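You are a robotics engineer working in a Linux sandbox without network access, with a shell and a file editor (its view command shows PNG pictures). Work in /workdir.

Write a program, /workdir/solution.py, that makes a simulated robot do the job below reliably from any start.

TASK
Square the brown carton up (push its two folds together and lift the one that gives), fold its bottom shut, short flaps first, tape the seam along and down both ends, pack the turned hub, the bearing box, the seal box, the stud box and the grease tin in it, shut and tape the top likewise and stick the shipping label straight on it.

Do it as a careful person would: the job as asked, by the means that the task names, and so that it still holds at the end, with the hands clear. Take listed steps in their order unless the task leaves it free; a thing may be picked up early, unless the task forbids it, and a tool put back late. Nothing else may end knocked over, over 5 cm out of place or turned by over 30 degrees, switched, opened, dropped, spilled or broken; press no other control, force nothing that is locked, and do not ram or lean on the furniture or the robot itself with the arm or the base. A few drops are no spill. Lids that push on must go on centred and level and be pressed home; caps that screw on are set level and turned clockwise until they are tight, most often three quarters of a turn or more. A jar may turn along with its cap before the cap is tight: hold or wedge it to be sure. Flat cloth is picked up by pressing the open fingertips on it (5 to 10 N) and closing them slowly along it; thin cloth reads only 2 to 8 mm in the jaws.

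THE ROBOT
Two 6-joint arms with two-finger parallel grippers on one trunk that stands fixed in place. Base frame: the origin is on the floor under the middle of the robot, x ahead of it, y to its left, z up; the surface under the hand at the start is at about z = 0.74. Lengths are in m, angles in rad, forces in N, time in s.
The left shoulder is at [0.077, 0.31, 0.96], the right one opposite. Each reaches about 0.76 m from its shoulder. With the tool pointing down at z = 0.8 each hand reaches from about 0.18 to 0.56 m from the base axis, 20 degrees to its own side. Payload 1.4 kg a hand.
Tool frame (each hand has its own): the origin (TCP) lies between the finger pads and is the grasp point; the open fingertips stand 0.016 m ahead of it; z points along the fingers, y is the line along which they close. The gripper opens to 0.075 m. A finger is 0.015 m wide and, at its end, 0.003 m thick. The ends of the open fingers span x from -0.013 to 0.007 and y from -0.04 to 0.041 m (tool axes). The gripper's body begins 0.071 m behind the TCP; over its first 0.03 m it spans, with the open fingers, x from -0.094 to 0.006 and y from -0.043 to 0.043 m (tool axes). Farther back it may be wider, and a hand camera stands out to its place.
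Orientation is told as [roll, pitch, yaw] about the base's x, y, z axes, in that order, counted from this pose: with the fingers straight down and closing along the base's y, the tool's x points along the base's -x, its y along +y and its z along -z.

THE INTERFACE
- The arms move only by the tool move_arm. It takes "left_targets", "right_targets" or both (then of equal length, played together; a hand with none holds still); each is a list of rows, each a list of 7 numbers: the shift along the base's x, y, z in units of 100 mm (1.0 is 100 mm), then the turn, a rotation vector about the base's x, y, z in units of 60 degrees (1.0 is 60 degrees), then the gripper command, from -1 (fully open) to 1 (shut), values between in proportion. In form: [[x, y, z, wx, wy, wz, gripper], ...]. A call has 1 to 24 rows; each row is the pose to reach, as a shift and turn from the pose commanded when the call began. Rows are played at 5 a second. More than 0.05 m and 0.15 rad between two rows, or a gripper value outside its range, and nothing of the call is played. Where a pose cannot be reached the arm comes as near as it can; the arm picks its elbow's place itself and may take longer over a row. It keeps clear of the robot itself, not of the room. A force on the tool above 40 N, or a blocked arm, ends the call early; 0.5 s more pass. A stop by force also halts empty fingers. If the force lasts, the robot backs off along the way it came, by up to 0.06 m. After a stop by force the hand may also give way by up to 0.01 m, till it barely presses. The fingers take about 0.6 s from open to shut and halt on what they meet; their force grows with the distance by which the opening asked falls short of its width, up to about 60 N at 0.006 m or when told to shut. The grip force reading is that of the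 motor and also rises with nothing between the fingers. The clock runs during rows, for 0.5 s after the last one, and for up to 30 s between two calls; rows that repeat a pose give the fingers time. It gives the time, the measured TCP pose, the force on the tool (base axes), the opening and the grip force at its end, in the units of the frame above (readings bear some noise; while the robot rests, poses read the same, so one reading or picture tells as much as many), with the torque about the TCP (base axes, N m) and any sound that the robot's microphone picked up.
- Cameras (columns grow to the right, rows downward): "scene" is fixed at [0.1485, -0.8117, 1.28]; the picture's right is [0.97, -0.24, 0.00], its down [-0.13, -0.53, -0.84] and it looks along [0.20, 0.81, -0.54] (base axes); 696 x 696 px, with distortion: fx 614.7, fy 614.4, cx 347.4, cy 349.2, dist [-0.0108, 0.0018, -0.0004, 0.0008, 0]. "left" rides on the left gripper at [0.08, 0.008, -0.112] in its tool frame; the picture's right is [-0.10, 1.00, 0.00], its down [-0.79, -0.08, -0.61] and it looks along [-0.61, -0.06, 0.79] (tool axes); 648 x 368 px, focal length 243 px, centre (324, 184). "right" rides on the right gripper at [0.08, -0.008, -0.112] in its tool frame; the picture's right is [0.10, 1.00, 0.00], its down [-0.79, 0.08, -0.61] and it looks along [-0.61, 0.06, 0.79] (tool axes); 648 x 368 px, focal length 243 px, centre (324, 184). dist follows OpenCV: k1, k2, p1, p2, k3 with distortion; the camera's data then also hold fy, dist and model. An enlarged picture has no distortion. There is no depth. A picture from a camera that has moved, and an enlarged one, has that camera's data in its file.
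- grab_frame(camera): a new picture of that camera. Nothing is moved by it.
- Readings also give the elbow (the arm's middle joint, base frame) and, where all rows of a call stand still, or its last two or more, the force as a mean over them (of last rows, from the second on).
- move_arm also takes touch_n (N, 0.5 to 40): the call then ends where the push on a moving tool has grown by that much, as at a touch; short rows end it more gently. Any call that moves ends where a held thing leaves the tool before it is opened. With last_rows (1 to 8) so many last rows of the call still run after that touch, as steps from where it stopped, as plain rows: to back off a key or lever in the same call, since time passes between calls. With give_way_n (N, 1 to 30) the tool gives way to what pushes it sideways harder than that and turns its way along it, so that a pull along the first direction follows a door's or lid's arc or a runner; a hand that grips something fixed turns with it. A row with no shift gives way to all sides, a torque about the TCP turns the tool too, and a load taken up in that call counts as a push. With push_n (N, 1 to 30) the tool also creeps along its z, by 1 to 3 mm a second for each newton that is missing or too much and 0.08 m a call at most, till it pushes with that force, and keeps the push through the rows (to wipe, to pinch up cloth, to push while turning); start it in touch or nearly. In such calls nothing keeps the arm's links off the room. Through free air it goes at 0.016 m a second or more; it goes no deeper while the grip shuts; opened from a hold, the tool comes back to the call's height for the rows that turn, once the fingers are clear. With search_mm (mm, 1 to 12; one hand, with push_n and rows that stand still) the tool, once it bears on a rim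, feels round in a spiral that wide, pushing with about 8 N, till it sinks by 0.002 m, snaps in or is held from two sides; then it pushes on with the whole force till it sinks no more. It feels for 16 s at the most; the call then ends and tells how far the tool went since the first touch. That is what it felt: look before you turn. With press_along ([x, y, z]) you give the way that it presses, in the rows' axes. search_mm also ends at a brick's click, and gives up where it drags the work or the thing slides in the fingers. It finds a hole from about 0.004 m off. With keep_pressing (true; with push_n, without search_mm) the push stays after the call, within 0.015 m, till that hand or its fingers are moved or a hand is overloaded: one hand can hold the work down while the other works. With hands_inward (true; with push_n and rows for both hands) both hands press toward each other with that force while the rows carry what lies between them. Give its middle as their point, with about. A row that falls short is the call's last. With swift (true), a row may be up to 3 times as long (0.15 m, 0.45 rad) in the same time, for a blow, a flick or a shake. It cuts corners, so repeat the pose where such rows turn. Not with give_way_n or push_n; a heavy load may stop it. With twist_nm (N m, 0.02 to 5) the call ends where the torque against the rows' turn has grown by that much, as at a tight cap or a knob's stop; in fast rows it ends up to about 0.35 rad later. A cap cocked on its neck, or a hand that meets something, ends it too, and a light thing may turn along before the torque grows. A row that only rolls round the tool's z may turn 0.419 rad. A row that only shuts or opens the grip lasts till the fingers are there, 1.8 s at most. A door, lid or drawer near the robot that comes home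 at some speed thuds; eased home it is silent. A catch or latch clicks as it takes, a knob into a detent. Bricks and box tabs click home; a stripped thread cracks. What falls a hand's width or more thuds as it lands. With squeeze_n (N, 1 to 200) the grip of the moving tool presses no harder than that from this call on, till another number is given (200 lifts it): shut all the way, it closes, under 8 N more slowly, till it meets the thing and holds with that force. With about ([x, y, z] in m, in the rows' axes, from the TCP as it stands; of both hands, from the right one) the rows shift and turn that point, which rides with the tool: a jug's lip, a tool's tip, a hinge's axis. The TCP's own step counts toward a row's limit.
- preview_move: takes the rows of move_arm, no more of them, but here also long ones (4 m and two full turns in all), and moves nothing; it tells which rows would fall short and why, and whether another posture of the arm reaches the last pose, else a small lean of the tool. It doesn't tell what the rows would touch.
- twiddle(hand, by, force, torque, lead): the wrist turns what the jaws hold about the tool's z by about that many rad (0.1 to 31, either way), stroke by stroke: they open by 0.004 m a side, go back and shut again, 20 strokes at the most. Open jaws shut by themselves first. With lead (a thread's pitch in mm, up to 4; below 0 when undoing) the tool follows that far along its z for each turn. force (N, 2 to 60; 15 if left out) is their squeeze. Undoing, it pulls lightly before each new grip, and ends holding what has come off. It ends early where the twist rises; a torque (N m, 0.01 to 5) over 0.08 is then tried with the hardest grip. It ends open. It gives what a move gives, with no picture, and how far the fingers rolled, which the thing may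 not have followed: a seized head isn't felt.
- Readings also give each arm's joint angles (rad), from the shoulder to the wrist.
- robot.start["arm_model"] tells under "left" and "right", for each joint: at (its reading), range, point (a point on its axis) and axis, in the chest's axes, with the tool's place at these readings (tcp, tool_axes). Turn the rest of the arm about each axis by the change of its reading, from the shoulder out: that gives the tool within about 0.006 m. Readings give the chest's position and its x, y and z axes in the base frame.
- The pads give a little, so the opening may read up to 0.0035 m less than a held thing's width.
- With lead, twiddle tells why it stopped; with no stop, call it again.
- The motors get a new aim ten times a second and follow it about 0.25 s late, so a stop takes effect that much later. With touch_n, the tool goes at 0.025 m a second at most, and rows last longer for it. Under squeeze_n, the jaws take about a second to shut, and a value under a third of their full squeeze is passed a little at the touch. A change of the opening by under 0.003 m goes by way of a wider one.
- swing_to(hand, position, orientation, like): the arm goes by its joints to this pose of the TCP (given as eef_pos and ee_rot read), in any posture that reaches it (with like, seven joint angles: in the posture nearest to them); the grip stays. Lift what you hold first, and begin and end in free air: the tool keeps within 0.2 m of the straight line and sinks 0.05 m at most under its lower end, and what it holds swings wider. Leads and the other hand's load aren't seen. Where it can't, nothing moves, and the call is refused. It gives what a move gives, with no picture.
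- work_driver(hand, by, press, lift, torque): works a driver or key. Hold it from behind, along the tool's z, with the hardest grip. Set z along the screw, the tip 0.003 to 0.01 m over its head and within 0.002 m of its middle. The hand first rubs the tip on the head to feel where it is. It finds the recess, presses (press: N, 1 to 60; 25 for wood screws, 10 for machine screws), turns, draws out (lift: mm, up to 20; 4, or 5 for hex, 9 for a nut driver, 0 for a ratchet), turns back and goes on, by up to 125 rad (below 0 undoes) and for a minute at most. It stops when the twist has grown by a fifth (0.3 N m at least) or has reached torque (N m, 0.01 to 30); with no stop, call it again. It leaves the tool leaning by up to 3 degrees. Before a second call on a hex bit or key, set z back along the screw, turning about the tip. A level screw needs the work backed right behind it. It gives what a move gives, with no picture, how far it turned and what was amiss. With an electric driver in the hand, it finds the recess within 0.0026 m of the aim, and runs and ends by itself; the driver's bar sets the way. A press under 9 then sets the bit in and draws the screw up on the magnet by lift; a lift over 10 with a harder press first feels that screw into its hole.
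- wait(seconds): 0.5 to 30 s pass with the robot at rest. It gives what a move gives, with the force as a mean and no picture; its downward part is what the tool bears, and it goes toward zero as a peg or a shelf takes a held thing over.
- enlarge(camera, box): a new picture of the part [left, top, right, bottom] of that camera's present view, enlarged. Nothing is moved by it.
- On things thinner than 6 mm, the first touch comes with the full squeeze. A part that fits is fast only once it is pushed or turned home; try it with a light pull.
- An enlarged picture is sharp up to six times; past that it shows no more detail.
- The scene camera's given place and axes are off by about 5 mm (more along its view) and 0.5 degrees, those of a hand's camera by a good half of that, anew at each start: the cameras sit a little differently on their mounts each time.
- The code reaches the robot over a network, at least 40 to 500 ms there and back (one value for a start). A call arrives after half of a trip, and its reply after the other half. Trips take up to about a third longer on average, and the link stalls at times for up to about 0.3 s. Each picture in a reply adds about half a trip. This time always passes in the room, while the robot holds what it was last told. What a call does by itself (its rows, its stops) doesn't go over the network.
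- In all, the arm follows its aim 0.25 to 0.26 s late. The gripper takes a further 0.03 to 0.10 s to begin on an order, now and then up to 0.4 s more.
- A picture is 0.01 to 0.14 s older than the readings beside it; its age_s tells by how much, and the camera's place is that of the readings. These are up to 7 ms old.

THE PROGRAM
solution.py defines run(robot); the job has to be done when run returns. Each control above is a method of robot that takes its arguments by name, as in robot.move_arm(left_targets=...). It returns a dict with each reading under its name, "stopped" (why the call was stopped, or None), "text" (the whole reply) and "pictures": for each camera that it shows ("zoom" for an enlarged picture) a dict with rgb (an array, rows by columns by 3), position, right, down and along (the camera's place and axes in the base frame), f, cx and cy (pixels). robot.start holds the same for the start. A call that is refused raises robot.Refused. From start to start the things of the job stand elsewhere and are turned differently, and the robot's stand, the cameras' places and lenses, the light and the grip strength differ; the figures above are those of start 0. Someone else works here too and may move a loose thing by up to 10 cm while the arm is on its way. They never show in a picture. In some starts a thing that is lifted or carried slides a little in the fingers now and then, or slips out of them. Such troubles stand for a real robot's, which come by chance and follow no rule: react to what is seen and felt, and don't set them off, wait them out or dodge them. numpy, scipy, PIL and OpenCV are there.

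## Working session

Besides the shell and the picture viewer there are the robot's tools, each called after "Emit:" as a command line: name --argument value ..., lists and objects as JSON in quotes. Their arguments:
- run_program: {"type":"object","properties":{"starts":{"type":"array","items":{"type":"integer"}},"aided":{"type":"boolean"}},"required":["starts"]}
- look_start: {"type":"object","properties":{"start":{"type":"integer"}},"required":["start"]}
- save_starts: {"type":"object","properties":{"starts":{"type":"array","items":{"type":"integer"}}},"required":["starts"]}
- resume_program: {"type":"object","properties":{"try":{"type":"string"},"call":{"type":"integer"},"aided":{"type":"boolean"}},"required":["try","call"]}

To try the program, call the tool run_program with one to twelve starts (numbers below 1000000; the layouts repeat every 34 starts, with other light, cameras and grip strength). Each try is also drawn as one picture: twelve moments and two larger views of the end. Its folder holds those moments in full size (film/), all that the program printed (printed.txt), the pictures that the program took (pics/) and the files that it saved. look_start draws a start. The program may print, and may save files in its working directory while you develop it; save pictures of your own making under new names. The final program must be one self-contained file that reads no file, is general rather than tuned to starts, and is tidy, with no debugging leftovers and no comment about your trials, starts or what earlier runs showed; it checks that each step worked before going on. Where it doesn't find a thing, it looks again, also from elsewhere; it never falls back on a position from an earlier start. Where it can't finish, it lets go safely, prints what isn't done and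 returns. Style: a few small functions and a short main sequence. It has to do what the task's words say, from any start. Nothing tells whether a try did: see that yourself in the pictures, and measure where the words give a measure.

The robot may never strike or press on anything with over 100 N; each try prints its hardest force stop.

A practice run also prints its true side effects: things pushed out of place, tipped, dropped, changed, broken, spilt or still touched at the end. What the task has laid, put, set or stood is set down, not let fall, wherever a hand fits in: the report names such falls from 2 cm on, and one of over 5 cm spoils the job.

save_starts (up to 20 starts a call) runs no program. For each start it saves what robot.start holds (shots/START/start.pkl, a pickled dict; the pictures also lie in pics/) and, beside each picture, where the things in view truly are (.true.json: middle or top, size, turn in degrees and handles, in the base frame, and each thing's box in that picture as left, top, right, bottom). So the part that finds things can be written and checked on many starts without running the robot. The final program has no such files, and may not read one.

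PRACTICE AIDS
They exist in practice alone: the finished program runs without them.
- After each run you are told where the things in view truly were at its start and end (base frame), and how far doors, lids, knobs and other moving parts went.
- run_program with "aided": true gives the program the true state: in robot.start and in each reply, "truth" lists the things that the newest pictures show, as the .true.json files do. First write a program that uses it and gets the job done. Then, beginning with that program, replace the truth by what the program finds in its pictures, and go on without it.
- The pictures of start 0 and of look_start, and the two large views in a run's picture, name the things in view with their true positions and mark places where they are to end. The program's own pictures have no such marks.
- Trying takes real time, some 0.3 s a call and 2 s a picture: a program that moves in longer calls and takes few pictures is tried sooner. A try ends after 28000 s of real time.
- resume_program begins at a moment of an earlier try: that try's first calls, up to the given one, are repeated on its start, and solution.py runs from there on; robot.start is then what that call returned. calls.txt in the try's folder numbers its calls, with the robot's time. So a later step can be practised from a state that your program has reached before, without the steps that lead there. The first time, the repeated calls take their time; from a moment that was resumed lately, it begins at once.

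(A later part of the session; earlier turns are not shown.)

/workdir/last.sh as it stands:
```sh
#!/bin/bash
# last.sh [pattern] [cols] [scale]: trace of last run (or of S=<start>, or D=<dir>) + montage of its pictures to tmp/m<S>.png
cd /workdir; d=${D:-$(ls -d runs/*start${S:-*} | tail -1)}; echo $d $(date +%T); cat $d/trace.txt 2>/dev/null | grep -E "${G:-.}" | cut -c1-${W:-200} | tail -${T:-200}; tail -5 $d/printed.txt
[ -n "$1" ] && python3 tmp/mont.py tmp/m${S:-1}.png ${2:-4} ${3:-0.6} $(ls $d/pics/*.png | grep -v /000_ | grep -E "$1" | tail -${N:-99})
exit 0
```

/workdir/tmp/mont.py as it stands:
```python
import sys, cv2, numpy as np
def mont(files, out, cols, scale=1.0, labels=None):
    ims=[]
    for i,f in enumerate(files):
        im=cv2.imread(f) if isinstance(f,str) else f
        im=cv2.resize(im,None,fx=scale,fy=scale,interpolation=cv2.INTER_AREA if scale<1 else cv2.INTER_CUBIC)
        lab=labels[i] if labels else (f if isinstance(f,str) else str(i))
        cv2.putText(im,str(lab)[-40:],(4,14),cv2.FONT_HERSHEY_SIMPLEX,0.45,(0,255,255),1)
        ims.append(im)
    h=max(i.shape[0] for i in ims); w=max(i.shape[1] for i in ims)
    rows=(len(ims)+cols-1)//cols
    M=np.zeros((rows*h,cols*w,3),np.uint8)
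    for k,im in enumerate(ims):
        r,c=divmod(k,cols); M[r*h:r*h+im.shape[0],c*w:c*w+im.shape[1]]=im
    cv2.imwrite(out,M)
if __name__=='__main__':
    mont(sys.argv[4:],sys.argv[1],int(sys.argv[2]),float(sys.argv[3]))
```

Emit:
run_program --starts '[7,41,75]' --aided true

```text
start 7: the program ran to its end; ended at 80 s after 71 calls; force stops 0; side effects: kit carton left top is still touched; kit carton right top is still touched; picture: runs/029_start7/film.png
truly, at the start (base frame, m): brown carton middle [0.45, -0.125, 0.742], turned -90.0 degrees; turned hub middle [0.49, 0.199, 0.755], turned 74.0 degrees; brown carton inside top [0.41, -0.125, 0.818], turned -90.0 degrees; bearing box middle [0.346, 0.024, 0.75], turned 169.0 degrees; seal box middle [0.321, 0.172, 0.751], turned 34.0 degrees; stud box middle [0.478, 0.04, 0.754], turned -144.0 degrees; grease tin middle [0.338, 0.253, 0.753], turned -25.0 degrees; shipping label middle [0.568, 0.11, 0.815], turned -90.0 degrees; brown carton left bottom flap middle [0.37, -0.095, 0.748], turned to 0.0 degrees (shut 90.0, open 0.0); brown carton front bottom flap middle [0.366, -0.125, 0.742], turned to 0.0 degrees (shut 90.0, open 0.0); brown carton left wall middle [0.45, -0.095, 0.748], turned to 2.0 degrees (shut 90.0, open 0.0); brown carton back bottom flap middle [0.366, -0.275, 0.751], turned to 0.0 degrees (shut 90.0, open 0.0); brown carton right bottom flap middle [0.37, -0.305, 0.744], turned to -0.0 degrees (shut 90.0, open 0.0); brown carton back wall middle [0.45, -0.275, 0.751], turned to 178.0 degrees (shut 90.0, open 0.0); brown carton left top flap middle [0.53, -0.095, 0.748], turned to 0.0 degrees (shut 90.0, open 0.0); brown carton front top flap middle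 [0.534, -0.125, 0.742], turned to 0.0 degrees (shut 90.0, open 0.0)
truly, at the end (base frame, m): brown carton middle [0.546, -0.091, 0.742], turned -88.0 degrees; turned hub middle [0.49, 0.199, 0.755], turned 74.0 degrees; bearing box middle [0.345, 0.031, 0.75], turned 175.0 degrees; seal box middle [0.321, 0.172, 0.751], turned 34.0 degrees; stud box middle [0.478, 0.056, 0.754], turned -158.0 degrees; grease tin middle [0.338, 0.253, 0.753], turned -25.0 degrees; shipping label middle [0.568, 0.11, 0.815], turned -90.0 degrees; brown carton left top flap middle [0.624, -0.013, 0.812], turned to 5.9 degrees (shut 90.0, open 0.0); brown carton right top flap middle [0.631, -0.221, 0.813], turned to 3.5 degrees (shut 90.0, open 0.0); brown carton left wall middle [0.544, -0.012, 0.814], turned to 67.8 degrees (shut 90.0, open 0.0); brown carton right wall middle [0.551, -0.226, 0.813], turned to 67.8 degrees (shut 90.0, open 0.0); brown carton front top flap middle [0.63, -0.088, 0.742], turned to 0.2 degrees (shut 90.0, open 0.0); brown carton back top flap middle [0.632, -0.144, 0.883], turned to 1.1 degrees (shut 90.0, open 0.0); label feeder middle [0.601, 0.11, 0.777], turned -90.0 degrees; brown carton back wall middle [0.549, -0.147, 0.885], turned to 112.2 degrees (shut 90.0, open 0.0); brown carton left bottom flap middle [0.464, -0.015, 0.814], turned to -0.2 degrees (shut 90.0, open 0.0)
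truly, parts that move: brown carton left bottom flap turns from 90 (shut) to 0 (open) degrees: 0 at the start, -0.2 to 1.8 on the way, -0.2 at the end; brown carton front bottom flap turns from 90 (shut) to 0 (open) degrees: 0 at the start, -0.2 to 0.2 on the way, 0.2 at the end; brown carton left wall turns from 90 (shut) to 0 (open) degrees: 2 at the start, 2 to 89.8 on the way, 67.8 at the end; brown carton back bottom flap turns from 90 (shut) to 0 (open) degrees: 0 at the start, -0.8 to 0 on the way, -0.6 at the end; brown carton right bottom flap turns from 90 (shut) to 0 (open) degrees: -0 at the start, -0 to 0.6 on the way, 0.6 at the end; brown carton back wall turns from 90 (shut) to 0 (open) degrees: 178 at the start, 45 to 178 on the way, 112.2 at the end; brown carton left top flap turns from 90 (shut) to 0 (open) degrees: 0 at the start, 0 to 5.9 on the way, 5.9 at the end; brown carton front top flap turns from 90 (shut) to 0 (open) degrees: 0 at the start, 0 to 1.3 on the way, 0.2 at the end

start 41: the program ran to its end; ended at 96 s after 68 calls; force stops 0; side effects: kit carton left top is still touched; kit carton back top is still touched; kit carton right top is still touched; picture: runs/029_start41/film.png
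truly, at the start (base frame, m): brown carton middle [0.45, -0.125, 0.742], turned -90.0 degrees; turned hub middle [0.49, 0.199, 0.755], turned 74.0 degrees; brown carton inside top [0.41, -0.125, 0.818], turned -90.0 degrees; bearing box middle [0.346, 0.024, 0.75], turned 169.0 degrees; seal box middle [0.321, 0.172, 0.751], turned 34.0 degrees; stud box middle [0.478, 0.04, 0.754], turned -144.0 degrees; grease tin middle [0.338, 0.253, 0.753], turned -25.0 degrees; shipping label middle [0.568, 0.11, 0.815], turned -90.0 degrees; brown carton left bottom flap middle [0.37, -0.095, 0.748], turned to 0.0 degrees (shut 90.0, open 0.0); brown carton front bottom flap middle [0.366, -0.125, 0.742], turned to 0.0 degrees (shut 90.0, open 0.0); brown carton back bottom flap middle [0.366, -0.275, 0.751], turned to 0.0 degrees (shut 90.0, open 0.0); brown carton left wall middle [0.45, -0.095, 0.748], turned to 2.0 degrees (shut 90.0, open 0.0); brown carton right bottom flap middle [0.37, -0.305, 0.744], turned to -0.0 degrees (shut 90.0, open 0.0); brown carton back wall middle [0.45, -0.275, 0.751], turned to 178.0 degrees (shut 90.0, open 0.0); brown carton right wall middle [0.45, -0.305, 0.744], turned to 2.0 degrees (shut 90.0, open 0.0); brown carton left top flap middle [0.53, -0.095, 0.748], turned to 0.0 degrees (shut 90.0, open 0.0)
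truly, at the end (base frame, m): brown carton middle [0.471, -0.079, 0.742], turned -109.0 degrees; turned hub middle [0.49, 0.199, 0.755], turned 74.0 degrees; brown carton inside top [0.434, -0.067, 0.819], turned -109.0 degrees; bearing box middle [0.331, 0.036, 0.75], turned 166.0 degrees; seal box middle [0.321, 0.172, 0.751], turned 34.0 degrees; stud box middle [0.483, 0.068, 0.754], turned -163.0 degrees; grease tin middle [0.338, 0.253, 0.753], turned -25.0 degrees; shipping label middle [0.568, 0.11, 0.815], turned -90.0 degrees; brown carton left top flap middle [0.567, -0.047, 0.805], turned to 2.9 degrees (shut 90.0, open 0.0); brown carton left wall middle [0.492, -0.02, 0.807], turned to 55.0 degrees (shut 90.0, open 0.0); brown carton right top flap middle [0.498, -0.245, 0.805], turned to 3.6 degrees (shut 90.0, open 0.0); brown carton right wall middle [0.422, -0.221, 0.805], turned to 55.0 degrees (shut 90.0, open 0.0); brown carton front top flap middle [0.55, -0.107, 0.742], turned to 0.6 degrees (shut 90.0, open 0.0); brown carton back top flap middle [0.523, -0.188, 0.868], turned to 0.1 degrees (shut 90.0, open 0.0); brown carton back wall middle [0.444, -0.161, 0.869], turned to 125.0 degrees (shut 90.0, open 0.0); brown carton left bottom flap middle [0.416, 0.006, 0.807], turned to 0.7 degrees (shut 90.0, open 0.0)
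truly, parts that move: brown carton left bottom flap turns from 90 (shut) to 0 (open) degrees: 0 at the start, 0 to 4.4 on the way, 0.7 at the end; brown carton front bottom flap turns from 90 (shut) to 0 (open) degrees: 0 at the start, -0.1 to 0.1 on the way, 0.1 at the end; brown carton back bottom flap turns from 90 (shut) to 0 (open) degrees: 0 at the start, -0.8 to 2 on the way, 1 at the end; brown carton left wall turns from 90 (shut) to 0 (open) degrees: 2 at the start, 2 to 90.3 on the way, 55 at the end; brown carton right bottom flap turns from 90 (shut) to 0 (open) degrees: -0 at the start, -0 to -0 on the way, -0 at the end; brown carton back wall turns from 90 (shut) to 0 (open) degrees: 178 at the start, 45 to 178 on the way, 125 at the end; brown carton right wall turns from 90 (shut) to 0 (open) degrees: 2 at the start, 2 to 135 on the way, 55 at the end; brown carton left top flap turns from 90 (shut) to 0 (open) degrees: 0 at the start, 0 to 2.9 on the way, 2.9 at the end

start 75: the program ran to its end; ended at 91 s after 71 calls; force stops 0; side effects: kit carton back top is still touched; kit carton right top is still touched; kit carton front top is still touched; picture: runs/029_start75/film.png
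truly, at the start (base frame, m): brown carton middle [0.45, -0.125, 0.742], turned -90.0 degrees; turned hub middle [0.49, 0.199, 0.755], turned 74.0 degrees; brown carton inside top [0.41, -0.125, 0.818], turned -90.0 degrees; bearing box middle [0.346, 0.024, 0.75], turned 169.0 degrees; seal box middle [0.321, 0.172, 0.751], turned 34.0 degrees; stud box middle [0.478, 0.04, 0.754], turned -144.0 degrees; grease tin middle [0.338, 0.253, 0.753], turned -25.0 degrees; shipping label middle [0.568, 0.11, 0.815], turned -90.0 degrees; brown carton left bottom flap middle [0.37, -0.095, 0.748], turned to 0.0 degrees (shut 90.0, open 0.0); brown carton front bottom flap middle [0.366, -0.125, 0.742], turned to 0.0 degrees (shut 90.0, open 0.0); brown carton left wall middle [0.45, -0.095, 0.748], turned to 2.0 degrees (shut 90.0, open 0.0); brown carton back bottom flap middle [0.366, -0.275, 0.751], turned to 0.0 degrees (shut 90.0, open 0.0); brown carton right bottom flap middle [0.37, -0.305, 0.744], turned to -0.0 degrees (shut 90.0, open 0.0); brown carton back wall middle [0.45, -0.275, 0.751], turned to 178.0 degrees (shut 90.0, open 0.0); brown carton left top flap middle [0.53, -0.095, 0.748], turned to 0.0 degrees (shut 90.0, open 0.0); brown carton right wall middle [0.45, -0.305, 0.744], turned to 2.0 degrees (shut 90.0, open 0.0)
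truly, at the end (base frame, m): brown carton middle [0.403, -0.195, 0.846], turned 55.0 degrees; turned hub middle [0.49, 0.199, 0.755], turned 74.0 degrees; brown carton inside top [0.405, -0.111, 0.827], turned 55.0 degrees; bearing box middle [0.345, 0.031, 0.75], turned 174.0 degrees; seal box middle [0.321, 0.172, 0.751], turned 34.0 degrees; stud box middle [0.508, 0.1, 0.754], turned -139.0 degrees; grease tin middle [0.338, 0.253, 0.753], turned -25.0 degrees; shipping label middle [0.568, 0.11, 0.815], turned -90.0 degrees; brown carton front top flap middle [0.477, -0.235, 0.844], turned to 3.7 degrees (shut 90.0, open 0.0); brown carton back top flap middle [0.548, -0.11, 0.846], turned to 12.0 degrees (shut 90.0, open 0.0); brown carton left top flap middle [0.495, -0.191, 0.742], turned to 1.4 degrees (shut 90.0, open 0.0); brown carton back wall middle [0.48, -0.062, 0.846], turned to 105.8 degrees (shut 90.0, open 0.0); brown carton right top flap middle [0.527, -0.145, 0.948], turned to -0.7 degrees (shut 90.0, open 0.0); label feeder middle [0.601, 0.11, 0.777], turned -90.0 degrees; brown carton left wall middle [0.425, -0.151, 0.743], turned to 74.2 degrees (shut 90.0, open 0.0); brown carton right wall middle [0.458, -0.105, 0.949], turned to 74.2 degrees (shut 90.0, open 0.0)
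truly, parts that move: brown carton left bottom flap turns from 90 (shut) to 0 (open) degrees: 0 at the start, 0 to 2 on the way, 1.2 at the end; brown carton front bottom flap turns from 90 (shut) to 0 (open) degrees: 0 at the start, -0.2 to 1.9 on the way, 1.9 at the end; brown carton left wall turns from 90 (shut) to 0 (open) degrees: 2 at the start, 2 to 113.2 on the way, 74.2 at the end; brown carton back bottom flap turns from 90 (shut) to 0 (open) degrees: 0 at the start, -0.9 to 2.2 on the way, 1.4 at the end; brown carton right bottom flap turns from 90 (shut) to 0 (open) degrees: -0 at the start, -0 to -0 on the way, -0 at the end; brown carton back wall turns from 90 (shut) to 0 (open) degrees: 178 at the start, 45 to 178 on the way, 105.8 at the end; brown carton left top flap turns from 90 (shut) to 0 (open) degrees: 0 at the start, -3 to 1.7 on the way, 1.4 at the end; brown carton right wall turns from 90 (shut) to 0 (open) degrees: 2 at the start, 2 to 135 on the way, 74.2 at the end
```

```bash
cd /workdir && for s in 7 41 75; do S=$s W=170 G='##|reach' ./last.sh zoom 5 0.45; done; python3 tmp/mont.py tmp/m1.png 1 1 tmp/m7.png tmp/m41.png tmp/m75.png
```

```text
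runs/029_start7 14:51:58
## 017 press front [0.463, -0.126, 0.742] yaw -94.0 tilt 0 bbf=0.0 bw=178.0 fbf=-0.1 lbf=0.0 lw=2.0 rbf=-0.0 rw=2.0
## 024 60 front [0.463, -0.125, 0.742] yaw -93.0 tilt 0 bbf=0.0 btf=0.0 bw=120.4 fbf=-0.2 lbf=0.0 rbf=-0.0 rtf=-0.0 rw=59.6
## 026 140 front [0.463, -0.125, 0.742] yaw -93.0 tilt 0 bbf=-0.8 btf=0.0 bw=45.0 fbf=-0.1 ftf=0.4 rbf=-0.0 rtf=-0.0 rw=135.0
## 032 squared front [0.463, -0.125, 0.742] yaw -93.0 tilt 0 bbf=-0.8 bw=90.3 fbf=-0.1 lbf=1.4 lw=89.7 rbf=-0.0 rtf=-0.0 rw=89.7
## 040 clamp front [0.548, -0.13, 0.742] yaw -91.0 tilt 0 bbf=-0.6 bw=101.4 fbf=0.2 lbf=1.4 ltf=1.3 lw=78.6 rbf=0.6 rw=78.6
## 043 20 front [0.548, -0.13, 0.742] yaw -91.0 tilt 0 bbf=-0.6 bw=101.5 fbf=0.2 lbf=1.4 ltf=1.3 lw=78.5 rbf=0.6 rw=78.5
## 045 40 front [0.548, -0.13, 0.742] yaw -91.0 tilt 0 bbf=-0.6 bw=101.5 fbf=0.2 lbf=1.4 ltf=1.3 lw=78.5 rbf=0.6 rw=78.5
## 047 60 front [0.548, -0.13, 0.742] yaw -91.0 tilt 0 bbf=-0.6 bw=101.5 fbf=0.2 lbf=1.4 ltf=1.3 lw=78.5 rbf=0.6 rw=78.5
## 049 75 front [0.548, -0.13, 0.742] yaw -91.0 tilt 0 bbf=-0.6 bw=101.5 fbf=0.2 lbf=1.4 ltf=1.3 lw=78.5 rbf=0.6 rw=78.5
## 051 90 front [0.548, -0.13, 0.742] yaw -91.0 tilt 0 bbf=-0.6 bw=101.5 fbf=0.2 lbf=1.4 ltf=1.3 lw=78.5 rbf=0.6 rw=78.5
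## 052 90 front [0.548, -0.13, 0.742] yaw -91.0 tilt 0 bbf=-0.6 bw=101.5 fbf=0.2 lbf=1.4 ltf=1.3 lw=78.5 rbf=0.6 rw=78.5
## 056 free front [0.548, -0.13, 0.742] yaw -91.0 tilt 0 bbf=-0.6 btf=0.0 bw=101.5 lbf=1.4 ltf=1.3 lw=78.5 rbf=0.6 rw=78.5
## 066 0 front [0.532, -0.073, 0.742] yaw -83.0 tilt 0 btf=1.4 bw=140.5 ftf=0.5 ltf=1.4 lw=39.5 rtf=-0.1 rw=39.5
## 068 25 front [0.536, -0.074, 0.752] yaw -86.0 tilt 6 btf=1.4 bw=139.7 ftf=0.4 ltf=1.4 lw=40.3 rtf=-0.1 rw=40.3
## 070 50 front [0.539, -0.072, 0.756] yaw -88.0 tilt 8 btf=1.4 bw=133.6 ftf=0.5 ltf=1.4 lw=46.4 rtf=-0.1 rw=46.4
## 072 75 front [0.539, -0.072, 0.756] yaw -88.0 tilt 8 btf=1.4 bw=133.6 ftf=0.5 ltf=1.4 lw=46.4 rtf=-0.1 rw=46.4
## 074 100 front [0.54, -0.072, 0.755] yaw -88.0 tilt 7 btf=1.4 bw=140.0 ftf=0.6 lbf=1.0 ltf=1.5 lw=40.0 rw=40.0
## 075  front [0.54, -0.072, 0.755] yaw -88.0 tilt 7 btf=1.4 bw=140.0 ftf=0.7 lbf=1.0 ltf=1.5 lw=40.0 rw=40.0
## 078 free front [0.546, -0.091, 0.742] yaw -88.0 tilt 0 btf=1.1 bw=112.2 ftf=0.2 ltf=5.9 lw=67.8 rtf=3.5 rw=67.8
runs/029_start41 14:51:59
## 014 press front [0.461, -0.128, 0.742] yaw -92.0 tilt 0 bbf=0.0 bw=178.0 fbf=-0.1 lbf=0.1 lw=2.0 rbf=-0.0 rw=2.0
## 021 60 front [0.461, -0.128, 0.742] yaw -92.0 tilt 0 bbf=0.0 bw=120.5 fbf=-0.1 lbf=0.1 lw=59.5 rbf=-0.0 rtf=-0.0 rw=59.5
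## 023 140 front [0.461, -0.128, 0.742] yaw -92.0 tilt 0 bbf=-0.8 btf=0.0 bw=45.0 fbf=-0.1 ftf=0.1 rbf=-0.0 rtf=-0.0 rw=135.0
## 029 squared front [0.461, -0.128, 0.742] yaw -92.0 tilt 0 bbf=-0.8 bw=89.7 fbf=-0.1 lbf=1.3 lw=90.3 rbf=-0.0 rtf=-0.0 rw=90.3
## 037 clamp front [0.524, -0.136, 0.742] yaw -112.0 tilt 0 bbf=2.0 bw=95.2 fbf=0.1 lbf=4.4 lw=84.8 rbf=-0.0 rtf=-0.0 rw=84.8
## 040 20 front [0.49, -0.142, 0.787] yaw -113.0 tilt 3 bbf=1.7 bw=95.4 fbf=0.1 lbf=2.5 lw=84.6 rbf=-0.0 rtf=-0.0 rw=84.6
## 042 40 front [0.472, -0.146, 0.823] yaw -113.0 tilt 3 bbf=1.6 bw=95.6 fbf=0.1 lbf=2.4 lw=84.4 rbf=-0.0 rtf=-0.0 rw=84.4
## 044 60 front [0.47, -0.152, 0.847] yaw -113.0 tilt 4 bbf=1.5 bw=95.8 fbf=0.1 lbf=2.3 lw=84.2 rbf=-0.0 rtf=-0.0 rw=84.2
## 046 75 front [0.473, -0.156, 0.855] yaw -113.0 tilt 4 bbf=1.5 bw=95.6 fbf=0.1 lbf=2.4 lw=84.4 rbf=-0.0 rtf=-0.0 rw=84.4
## 048 90 front [0.472, -0.159, 0.852] yaw -112.0 tilt 4 bbf=1.4 bw=95.4 fbf=0.1 lbf=2.4 lw=84.6 rbf=-0.0 rtf=-0.0 rw=84.6
## 049 90 front [0.472, -0.159, 0.852] yaw -112.0 tilt 4 bbf=1.4 bw=95.4 fbf=0.1 lbf=2.4 lw=84.6 rbf=-0.0 rtf=-0.0 rw=84.6
## 053 free front [0.449, -0.156, 0.742] yaw -108.0 tilt 0 bbf=1.0 btf=0.3 bw=95.7 lbf=1.2 lw=84.3 rbf=-0.0 rtf=-0.0 rw=84.3
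## 063 0 front [0.462, -0.079, 0.742] yaw -107.0 tilt 0 btf=1.5 bw=142.7 ftf=0.3 lbf=0.7 ltf=1.0 lw=37.3 rtf=-1.0 rw=37.3
## 065 25 front [0.465, -0.081, 0.742] yaw -109.0 tilt 0 btf=1.5 bw=144.6 ftf=0.3 ltf=1.0 lw=35.4 rtf=-1.0 rw=35.4
## 067 50 front [0.465, -0.081, 0.742] yaw -109.0 tilt 0 btf=1.5 ftf=0.3 lbf=0.7 ltf=1.0 lw=41.2 rtf=-1.0 rw=41.2
## 069 75 front [0.465, -0.081, 0.742] yaw -109.0 tilt 0 btf=1.5 ftf=0.3 lbf=0.7 ltf=1.0 lw=41.2 rtf=-1.0 rw=41.2
## 071 100 front [0.467, -0.084, 0.742] yaw -110.0 tilt 0 btf=1.6 ftf=0.3 lbf=0.7 ltf=1.9 lw=39.8 rtf=-1.0 rw=39.8
## 072  front [0.467, -0.084, 0.742] yaw -110.0 tilt 0 btf=1.6 ftf=0.3 lbf=0.7 ltf=1.9 lw=39.8 rtf=-1.0 rw=39.8
## 075 free front [0.471, -0.079, 0.742] yaw -109.0 tilt 1 btf=0.1 bw=125.0 ftf=0.6 lbf=0.7 ltf=2.9 lw=55.0 rtf=3.6 rw=55.0
runs/029_start75 14:51:59
## 017 press front [0.461, -0.127, 0.742] yaw -93.0 tilt 0 bbf=0.0 bw=178.0 fbf=-0.1 lbf=0.2 lw=2.0 rbf=-0.0 rw=2.0
## 024 60 front [0.461, -0.126, 0.742] yaw -93.0 tilt 0 bbf=0.0 btf=0.0 bw=120.8 fbf=-0.2 lbf=0.2 rbf=-0.0 rtf=-0.0 rw=59.2
## 026 140 front [0.461, -0.126, 0.742] yaw -93.0 tilt 0 bbf=-0.9 btf=0.0 bw=45.0 fbf=-0.1 ftf=0.3 rbf=-0.0 rtf=-0.0 rw=135.0
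## 032 squared front [0.461, -0.126, 0.742] yaw -93.0 tilt 0 bbf=-0.9 bw=90.0 fbf=-0.1 lbf=1.3 lw=90.0 rbf=-0.0 rtf=-0.0 rw=90.0
## 040 clamp front [0.514, -0.129, 0.742] yaw -114.0 tilt 0 bbf=-0.9 bw=91.6 fbf=0.0 lbf=1.5 lw=88.4 rbf=-0.0 rtf=-0.0 rw=88.4
## 043 20 front [0.514, -0.129, 0.742] yaw -114.0 tilt 0 bbf=-0.9 bw=91.6 fbf=0.0 lbf=1.5 lw=88.4 rbf=-0.0 rtf=-0.0 rw=88.4
## 045 40 front [0.514, -0.129, 0.742] yaw -114.0 tilt 0 bbf=-0.9 bw=91.6 fbf=0.0 lbf=1.5 lw=88.4 rbf=-0.0 rtf=-0.0 rw=88.4
## 047 60 front [0.514, -0.129, 0.742] yaw -114.0 tilt 0 bbf=-0.9 bw=91.6 fbf=0.0 lbf=1.5 lw=88.4 rbf=-0.0 rtf=-0.0 rw=88.4
## 049 75 front [0.514, -0.129, 0.742] yaw -114.0 tilt 0 bbf=-0.9 bw=91.6 fbf=0.0 lbf=1.5 lw=88.4 rbf=-0.0 rtf=-0.0 rw=88.4
## 051 90 front [0.514, -0.129, 0.742] yaw -114.0 tilt 0 bbf=-0.9 bw=91.6 fbf=0.0 lbf=1.5 lw=88.4 rbf=-0.0 rtf=-0.0 rw=88.4
## 052 90 front [0.514, -0.129, 0.742] yaw -114.0 tilt 0 bbf=-0.9 bw=91.6 fbf=0.0 lbf=1.5 lw=88.4 rbf=-0.0 rtf=-0.0 rw=88.4
## 056 free front [0.514, -0.129, 0.742] yaw -114.0 tilt 0 bbf=1.6 btf=0.0 bw=89.9 lbf=1.5 lw=90.1 rbf=-0.0 rtf=-0.0 rw=90.1
L t72 at 635,-109,884 e 23,-20,46 d -5,-7,-1 F -15,9,20 w0.0  left hand out of reach, approached as far as the arm can:row 2 (row 2: the arm is stretched; short by 0.02 m
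R t72 at 540,-232,820 e -10,-4,-18 d -1,3,0 F -1,0,1 w0.0  left hand out of reach, approached as far as the arm can:row 2 (row 2: the arm is stretched; short by 0.02 m an
## 066 0 front [0.489, -0.1, 0.743] yaw -127.0 tilt 2 btf=21.9 bw=75.7 ftf=1.6 lbf=1.4 ltf=-3.0 lw=104.3 rtf=-1.4 rw=104.3
## 068 25 front [0.448, -0.129, 0.816] yaw -119.0 tilt 43 btf=13.1 bw=73.1 ftf=1.3 ltf=-1.4 lw=106.9 rtf=-1.3 rw=106.9
## 070 50 front [0.476, -0.152, 0.83] yaw -110.0 tilt 56 bbf=1.4 btf=12.1 bw=70.5 ftf=1.2 lbf=2.0 ltf=-1.7 lw=109.5
## 072 75 front [0.457, -0.138, 0.842] yaw -116.0 tilt 70 bbf=1.4 btf=12.0 bw=70.3 ftf=1.2 ltf=-1.7 lw=109.7
## 074 100 front [0.456, -0.14, 0.842] yaw -116.0 tilt 70 bbf=1.4 btf=12.0 bw=69.8 ftf=1.2 lbf=1.2 ltf=-1.8 lw=110.2
## 075  front [0.456, -0.14, 0.842] yaw -116.0 tilt 70 bbf=1.4 btf=12.0 bw=69.8 ftf=1.2 lbf=1.2 ltf=-1.8 lw=110.2
## 078 free front [0.403, -0.195, 0.846] yaw 55.0 tilt 106 btf=12.0 bw=105.8 ftf=3.7 ltf=1.4 lw=74.2 rtf=-0.7 rw=74.2
```

View /workdir/tmp/m1.png

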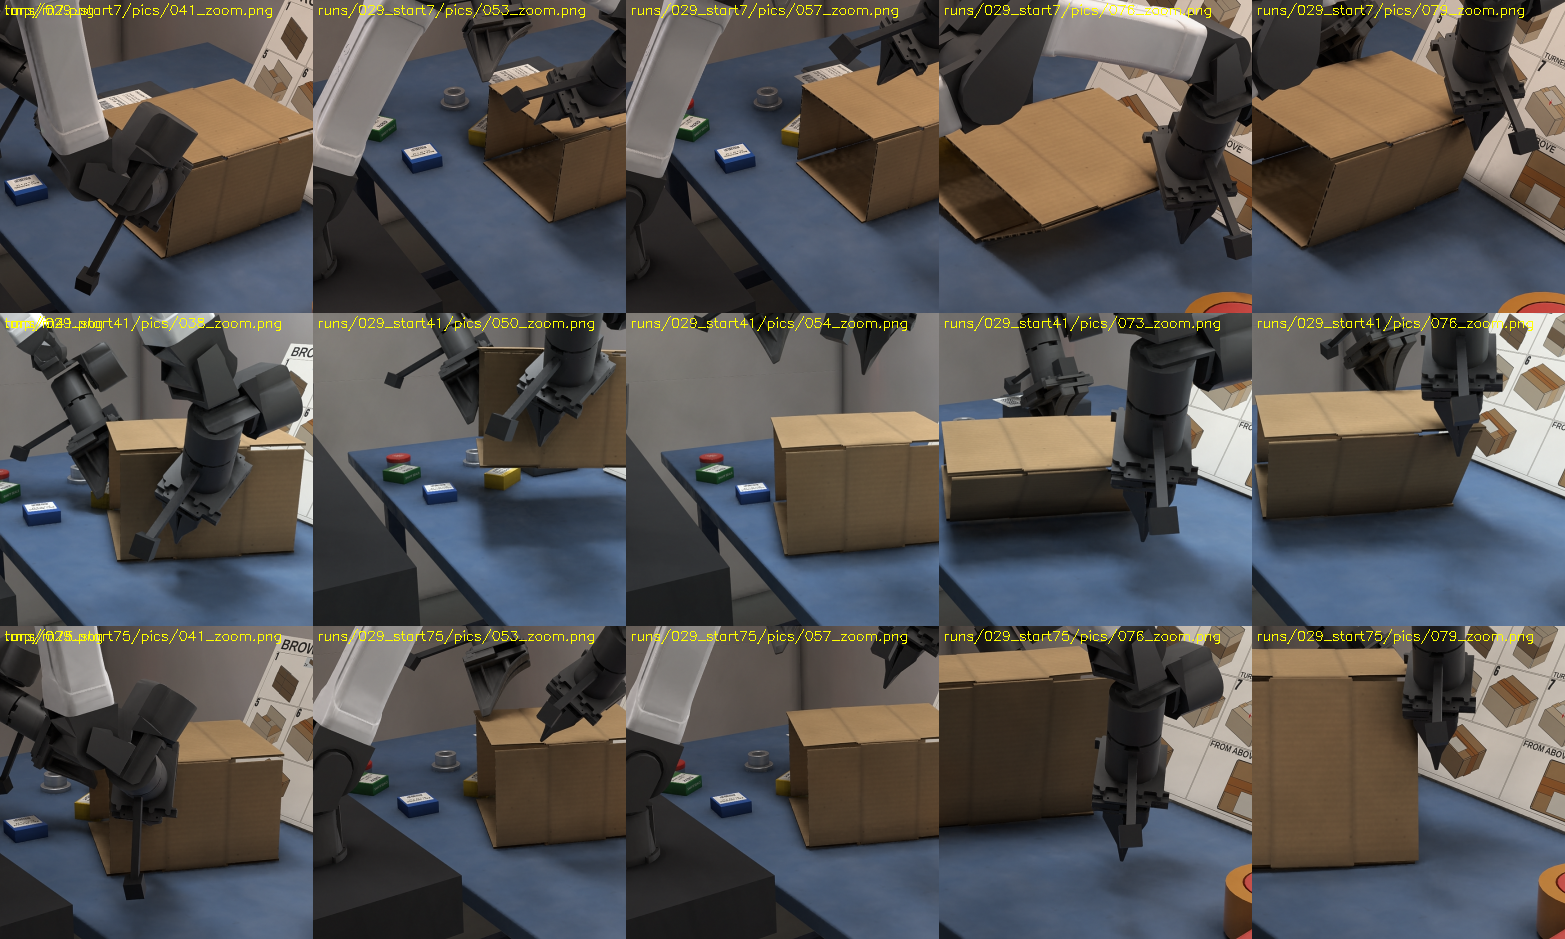

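```bash
cd /workdir; ls; wc dev/*.py
```

```text
__pycache__
dev
last.sh
mk.sh
pics
runs
shots
solution.py
start0
tmp
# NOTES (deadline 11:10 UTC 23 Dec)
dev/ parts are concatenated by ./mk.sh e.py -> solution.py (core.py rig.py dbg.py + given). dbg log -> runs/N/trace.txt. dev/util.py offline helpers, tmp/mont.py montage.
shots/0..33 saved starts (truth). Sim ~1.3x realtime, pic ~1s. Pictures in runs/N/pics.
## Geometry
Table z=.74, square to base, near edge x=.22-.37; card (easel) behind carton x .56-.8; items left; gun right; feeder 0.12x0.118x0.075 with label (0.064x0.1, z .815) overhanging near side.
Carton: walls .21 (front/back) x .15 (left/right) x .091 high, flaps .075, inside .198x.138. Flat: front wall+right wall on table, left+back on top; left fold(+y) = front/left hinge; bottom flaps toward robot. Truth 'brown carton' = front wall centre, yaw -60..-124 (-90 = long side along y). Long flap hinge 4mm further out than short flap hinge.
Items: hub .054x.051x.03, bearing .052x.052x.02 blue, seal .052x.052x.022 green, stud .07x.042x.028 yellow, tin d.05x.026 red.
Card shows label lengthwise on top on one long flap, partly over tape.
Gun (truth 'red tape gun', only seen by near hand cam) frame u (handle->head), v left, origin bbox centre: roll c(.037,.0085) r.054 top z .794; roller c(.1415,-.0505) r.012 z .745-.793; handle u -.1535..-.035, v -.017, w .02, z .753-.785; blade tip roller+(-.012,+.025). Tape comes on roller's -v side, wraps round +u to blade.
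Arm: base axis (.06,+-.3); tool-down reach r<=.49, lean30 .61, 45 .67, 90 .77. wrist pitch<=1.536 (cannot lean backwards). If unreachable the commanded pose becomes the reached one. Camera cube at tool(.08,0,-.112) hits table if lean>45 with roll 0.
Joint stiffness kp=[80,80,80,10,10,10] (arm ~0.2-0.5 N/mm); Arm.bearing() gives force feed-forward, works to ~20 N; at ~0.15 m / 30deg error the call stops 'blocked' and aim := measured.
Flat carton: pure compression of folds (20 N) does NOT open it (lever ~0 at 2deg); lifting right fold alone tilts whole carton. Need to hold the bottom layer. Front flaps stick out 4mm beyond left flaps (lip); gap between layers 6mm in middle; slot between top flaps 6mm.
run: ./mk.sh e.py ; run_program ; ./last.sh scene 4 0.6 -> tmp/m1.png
SQUARING WORKS (runs/012_start7): left shut tip facing(0,30,-90) 7mm over table, advance against flap edge, press 10 N on front-flap lip (z after press ~= table reading if on lip, +8mm if on top); right shut tip facing(45,20) pushes fold 3-4 N and lifts by friction on arc r=.15.
Gun weighs ~4.2 N (sags arm 40 mm), grip at u=-.055 w21.7 holds. start_no() in dbg lets one run_program call run several variants (start+34k = same layout).
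  179   996  7574 dev/core.py
   54   331  2799 dev/dbg.py
   29    82  1928 dev/e.py
   37    98  2401 dev/e_long.py
   24    74  1750 dev/e_short.py
   32   104  2054 dev/exp1.py
   19    45  1186 dev/ik.py
  115   660  5610 dev/rig.py
   74   217  4937 dev/st.py
   18    46   916 dev/util.py
  581  2653 31155 total
```

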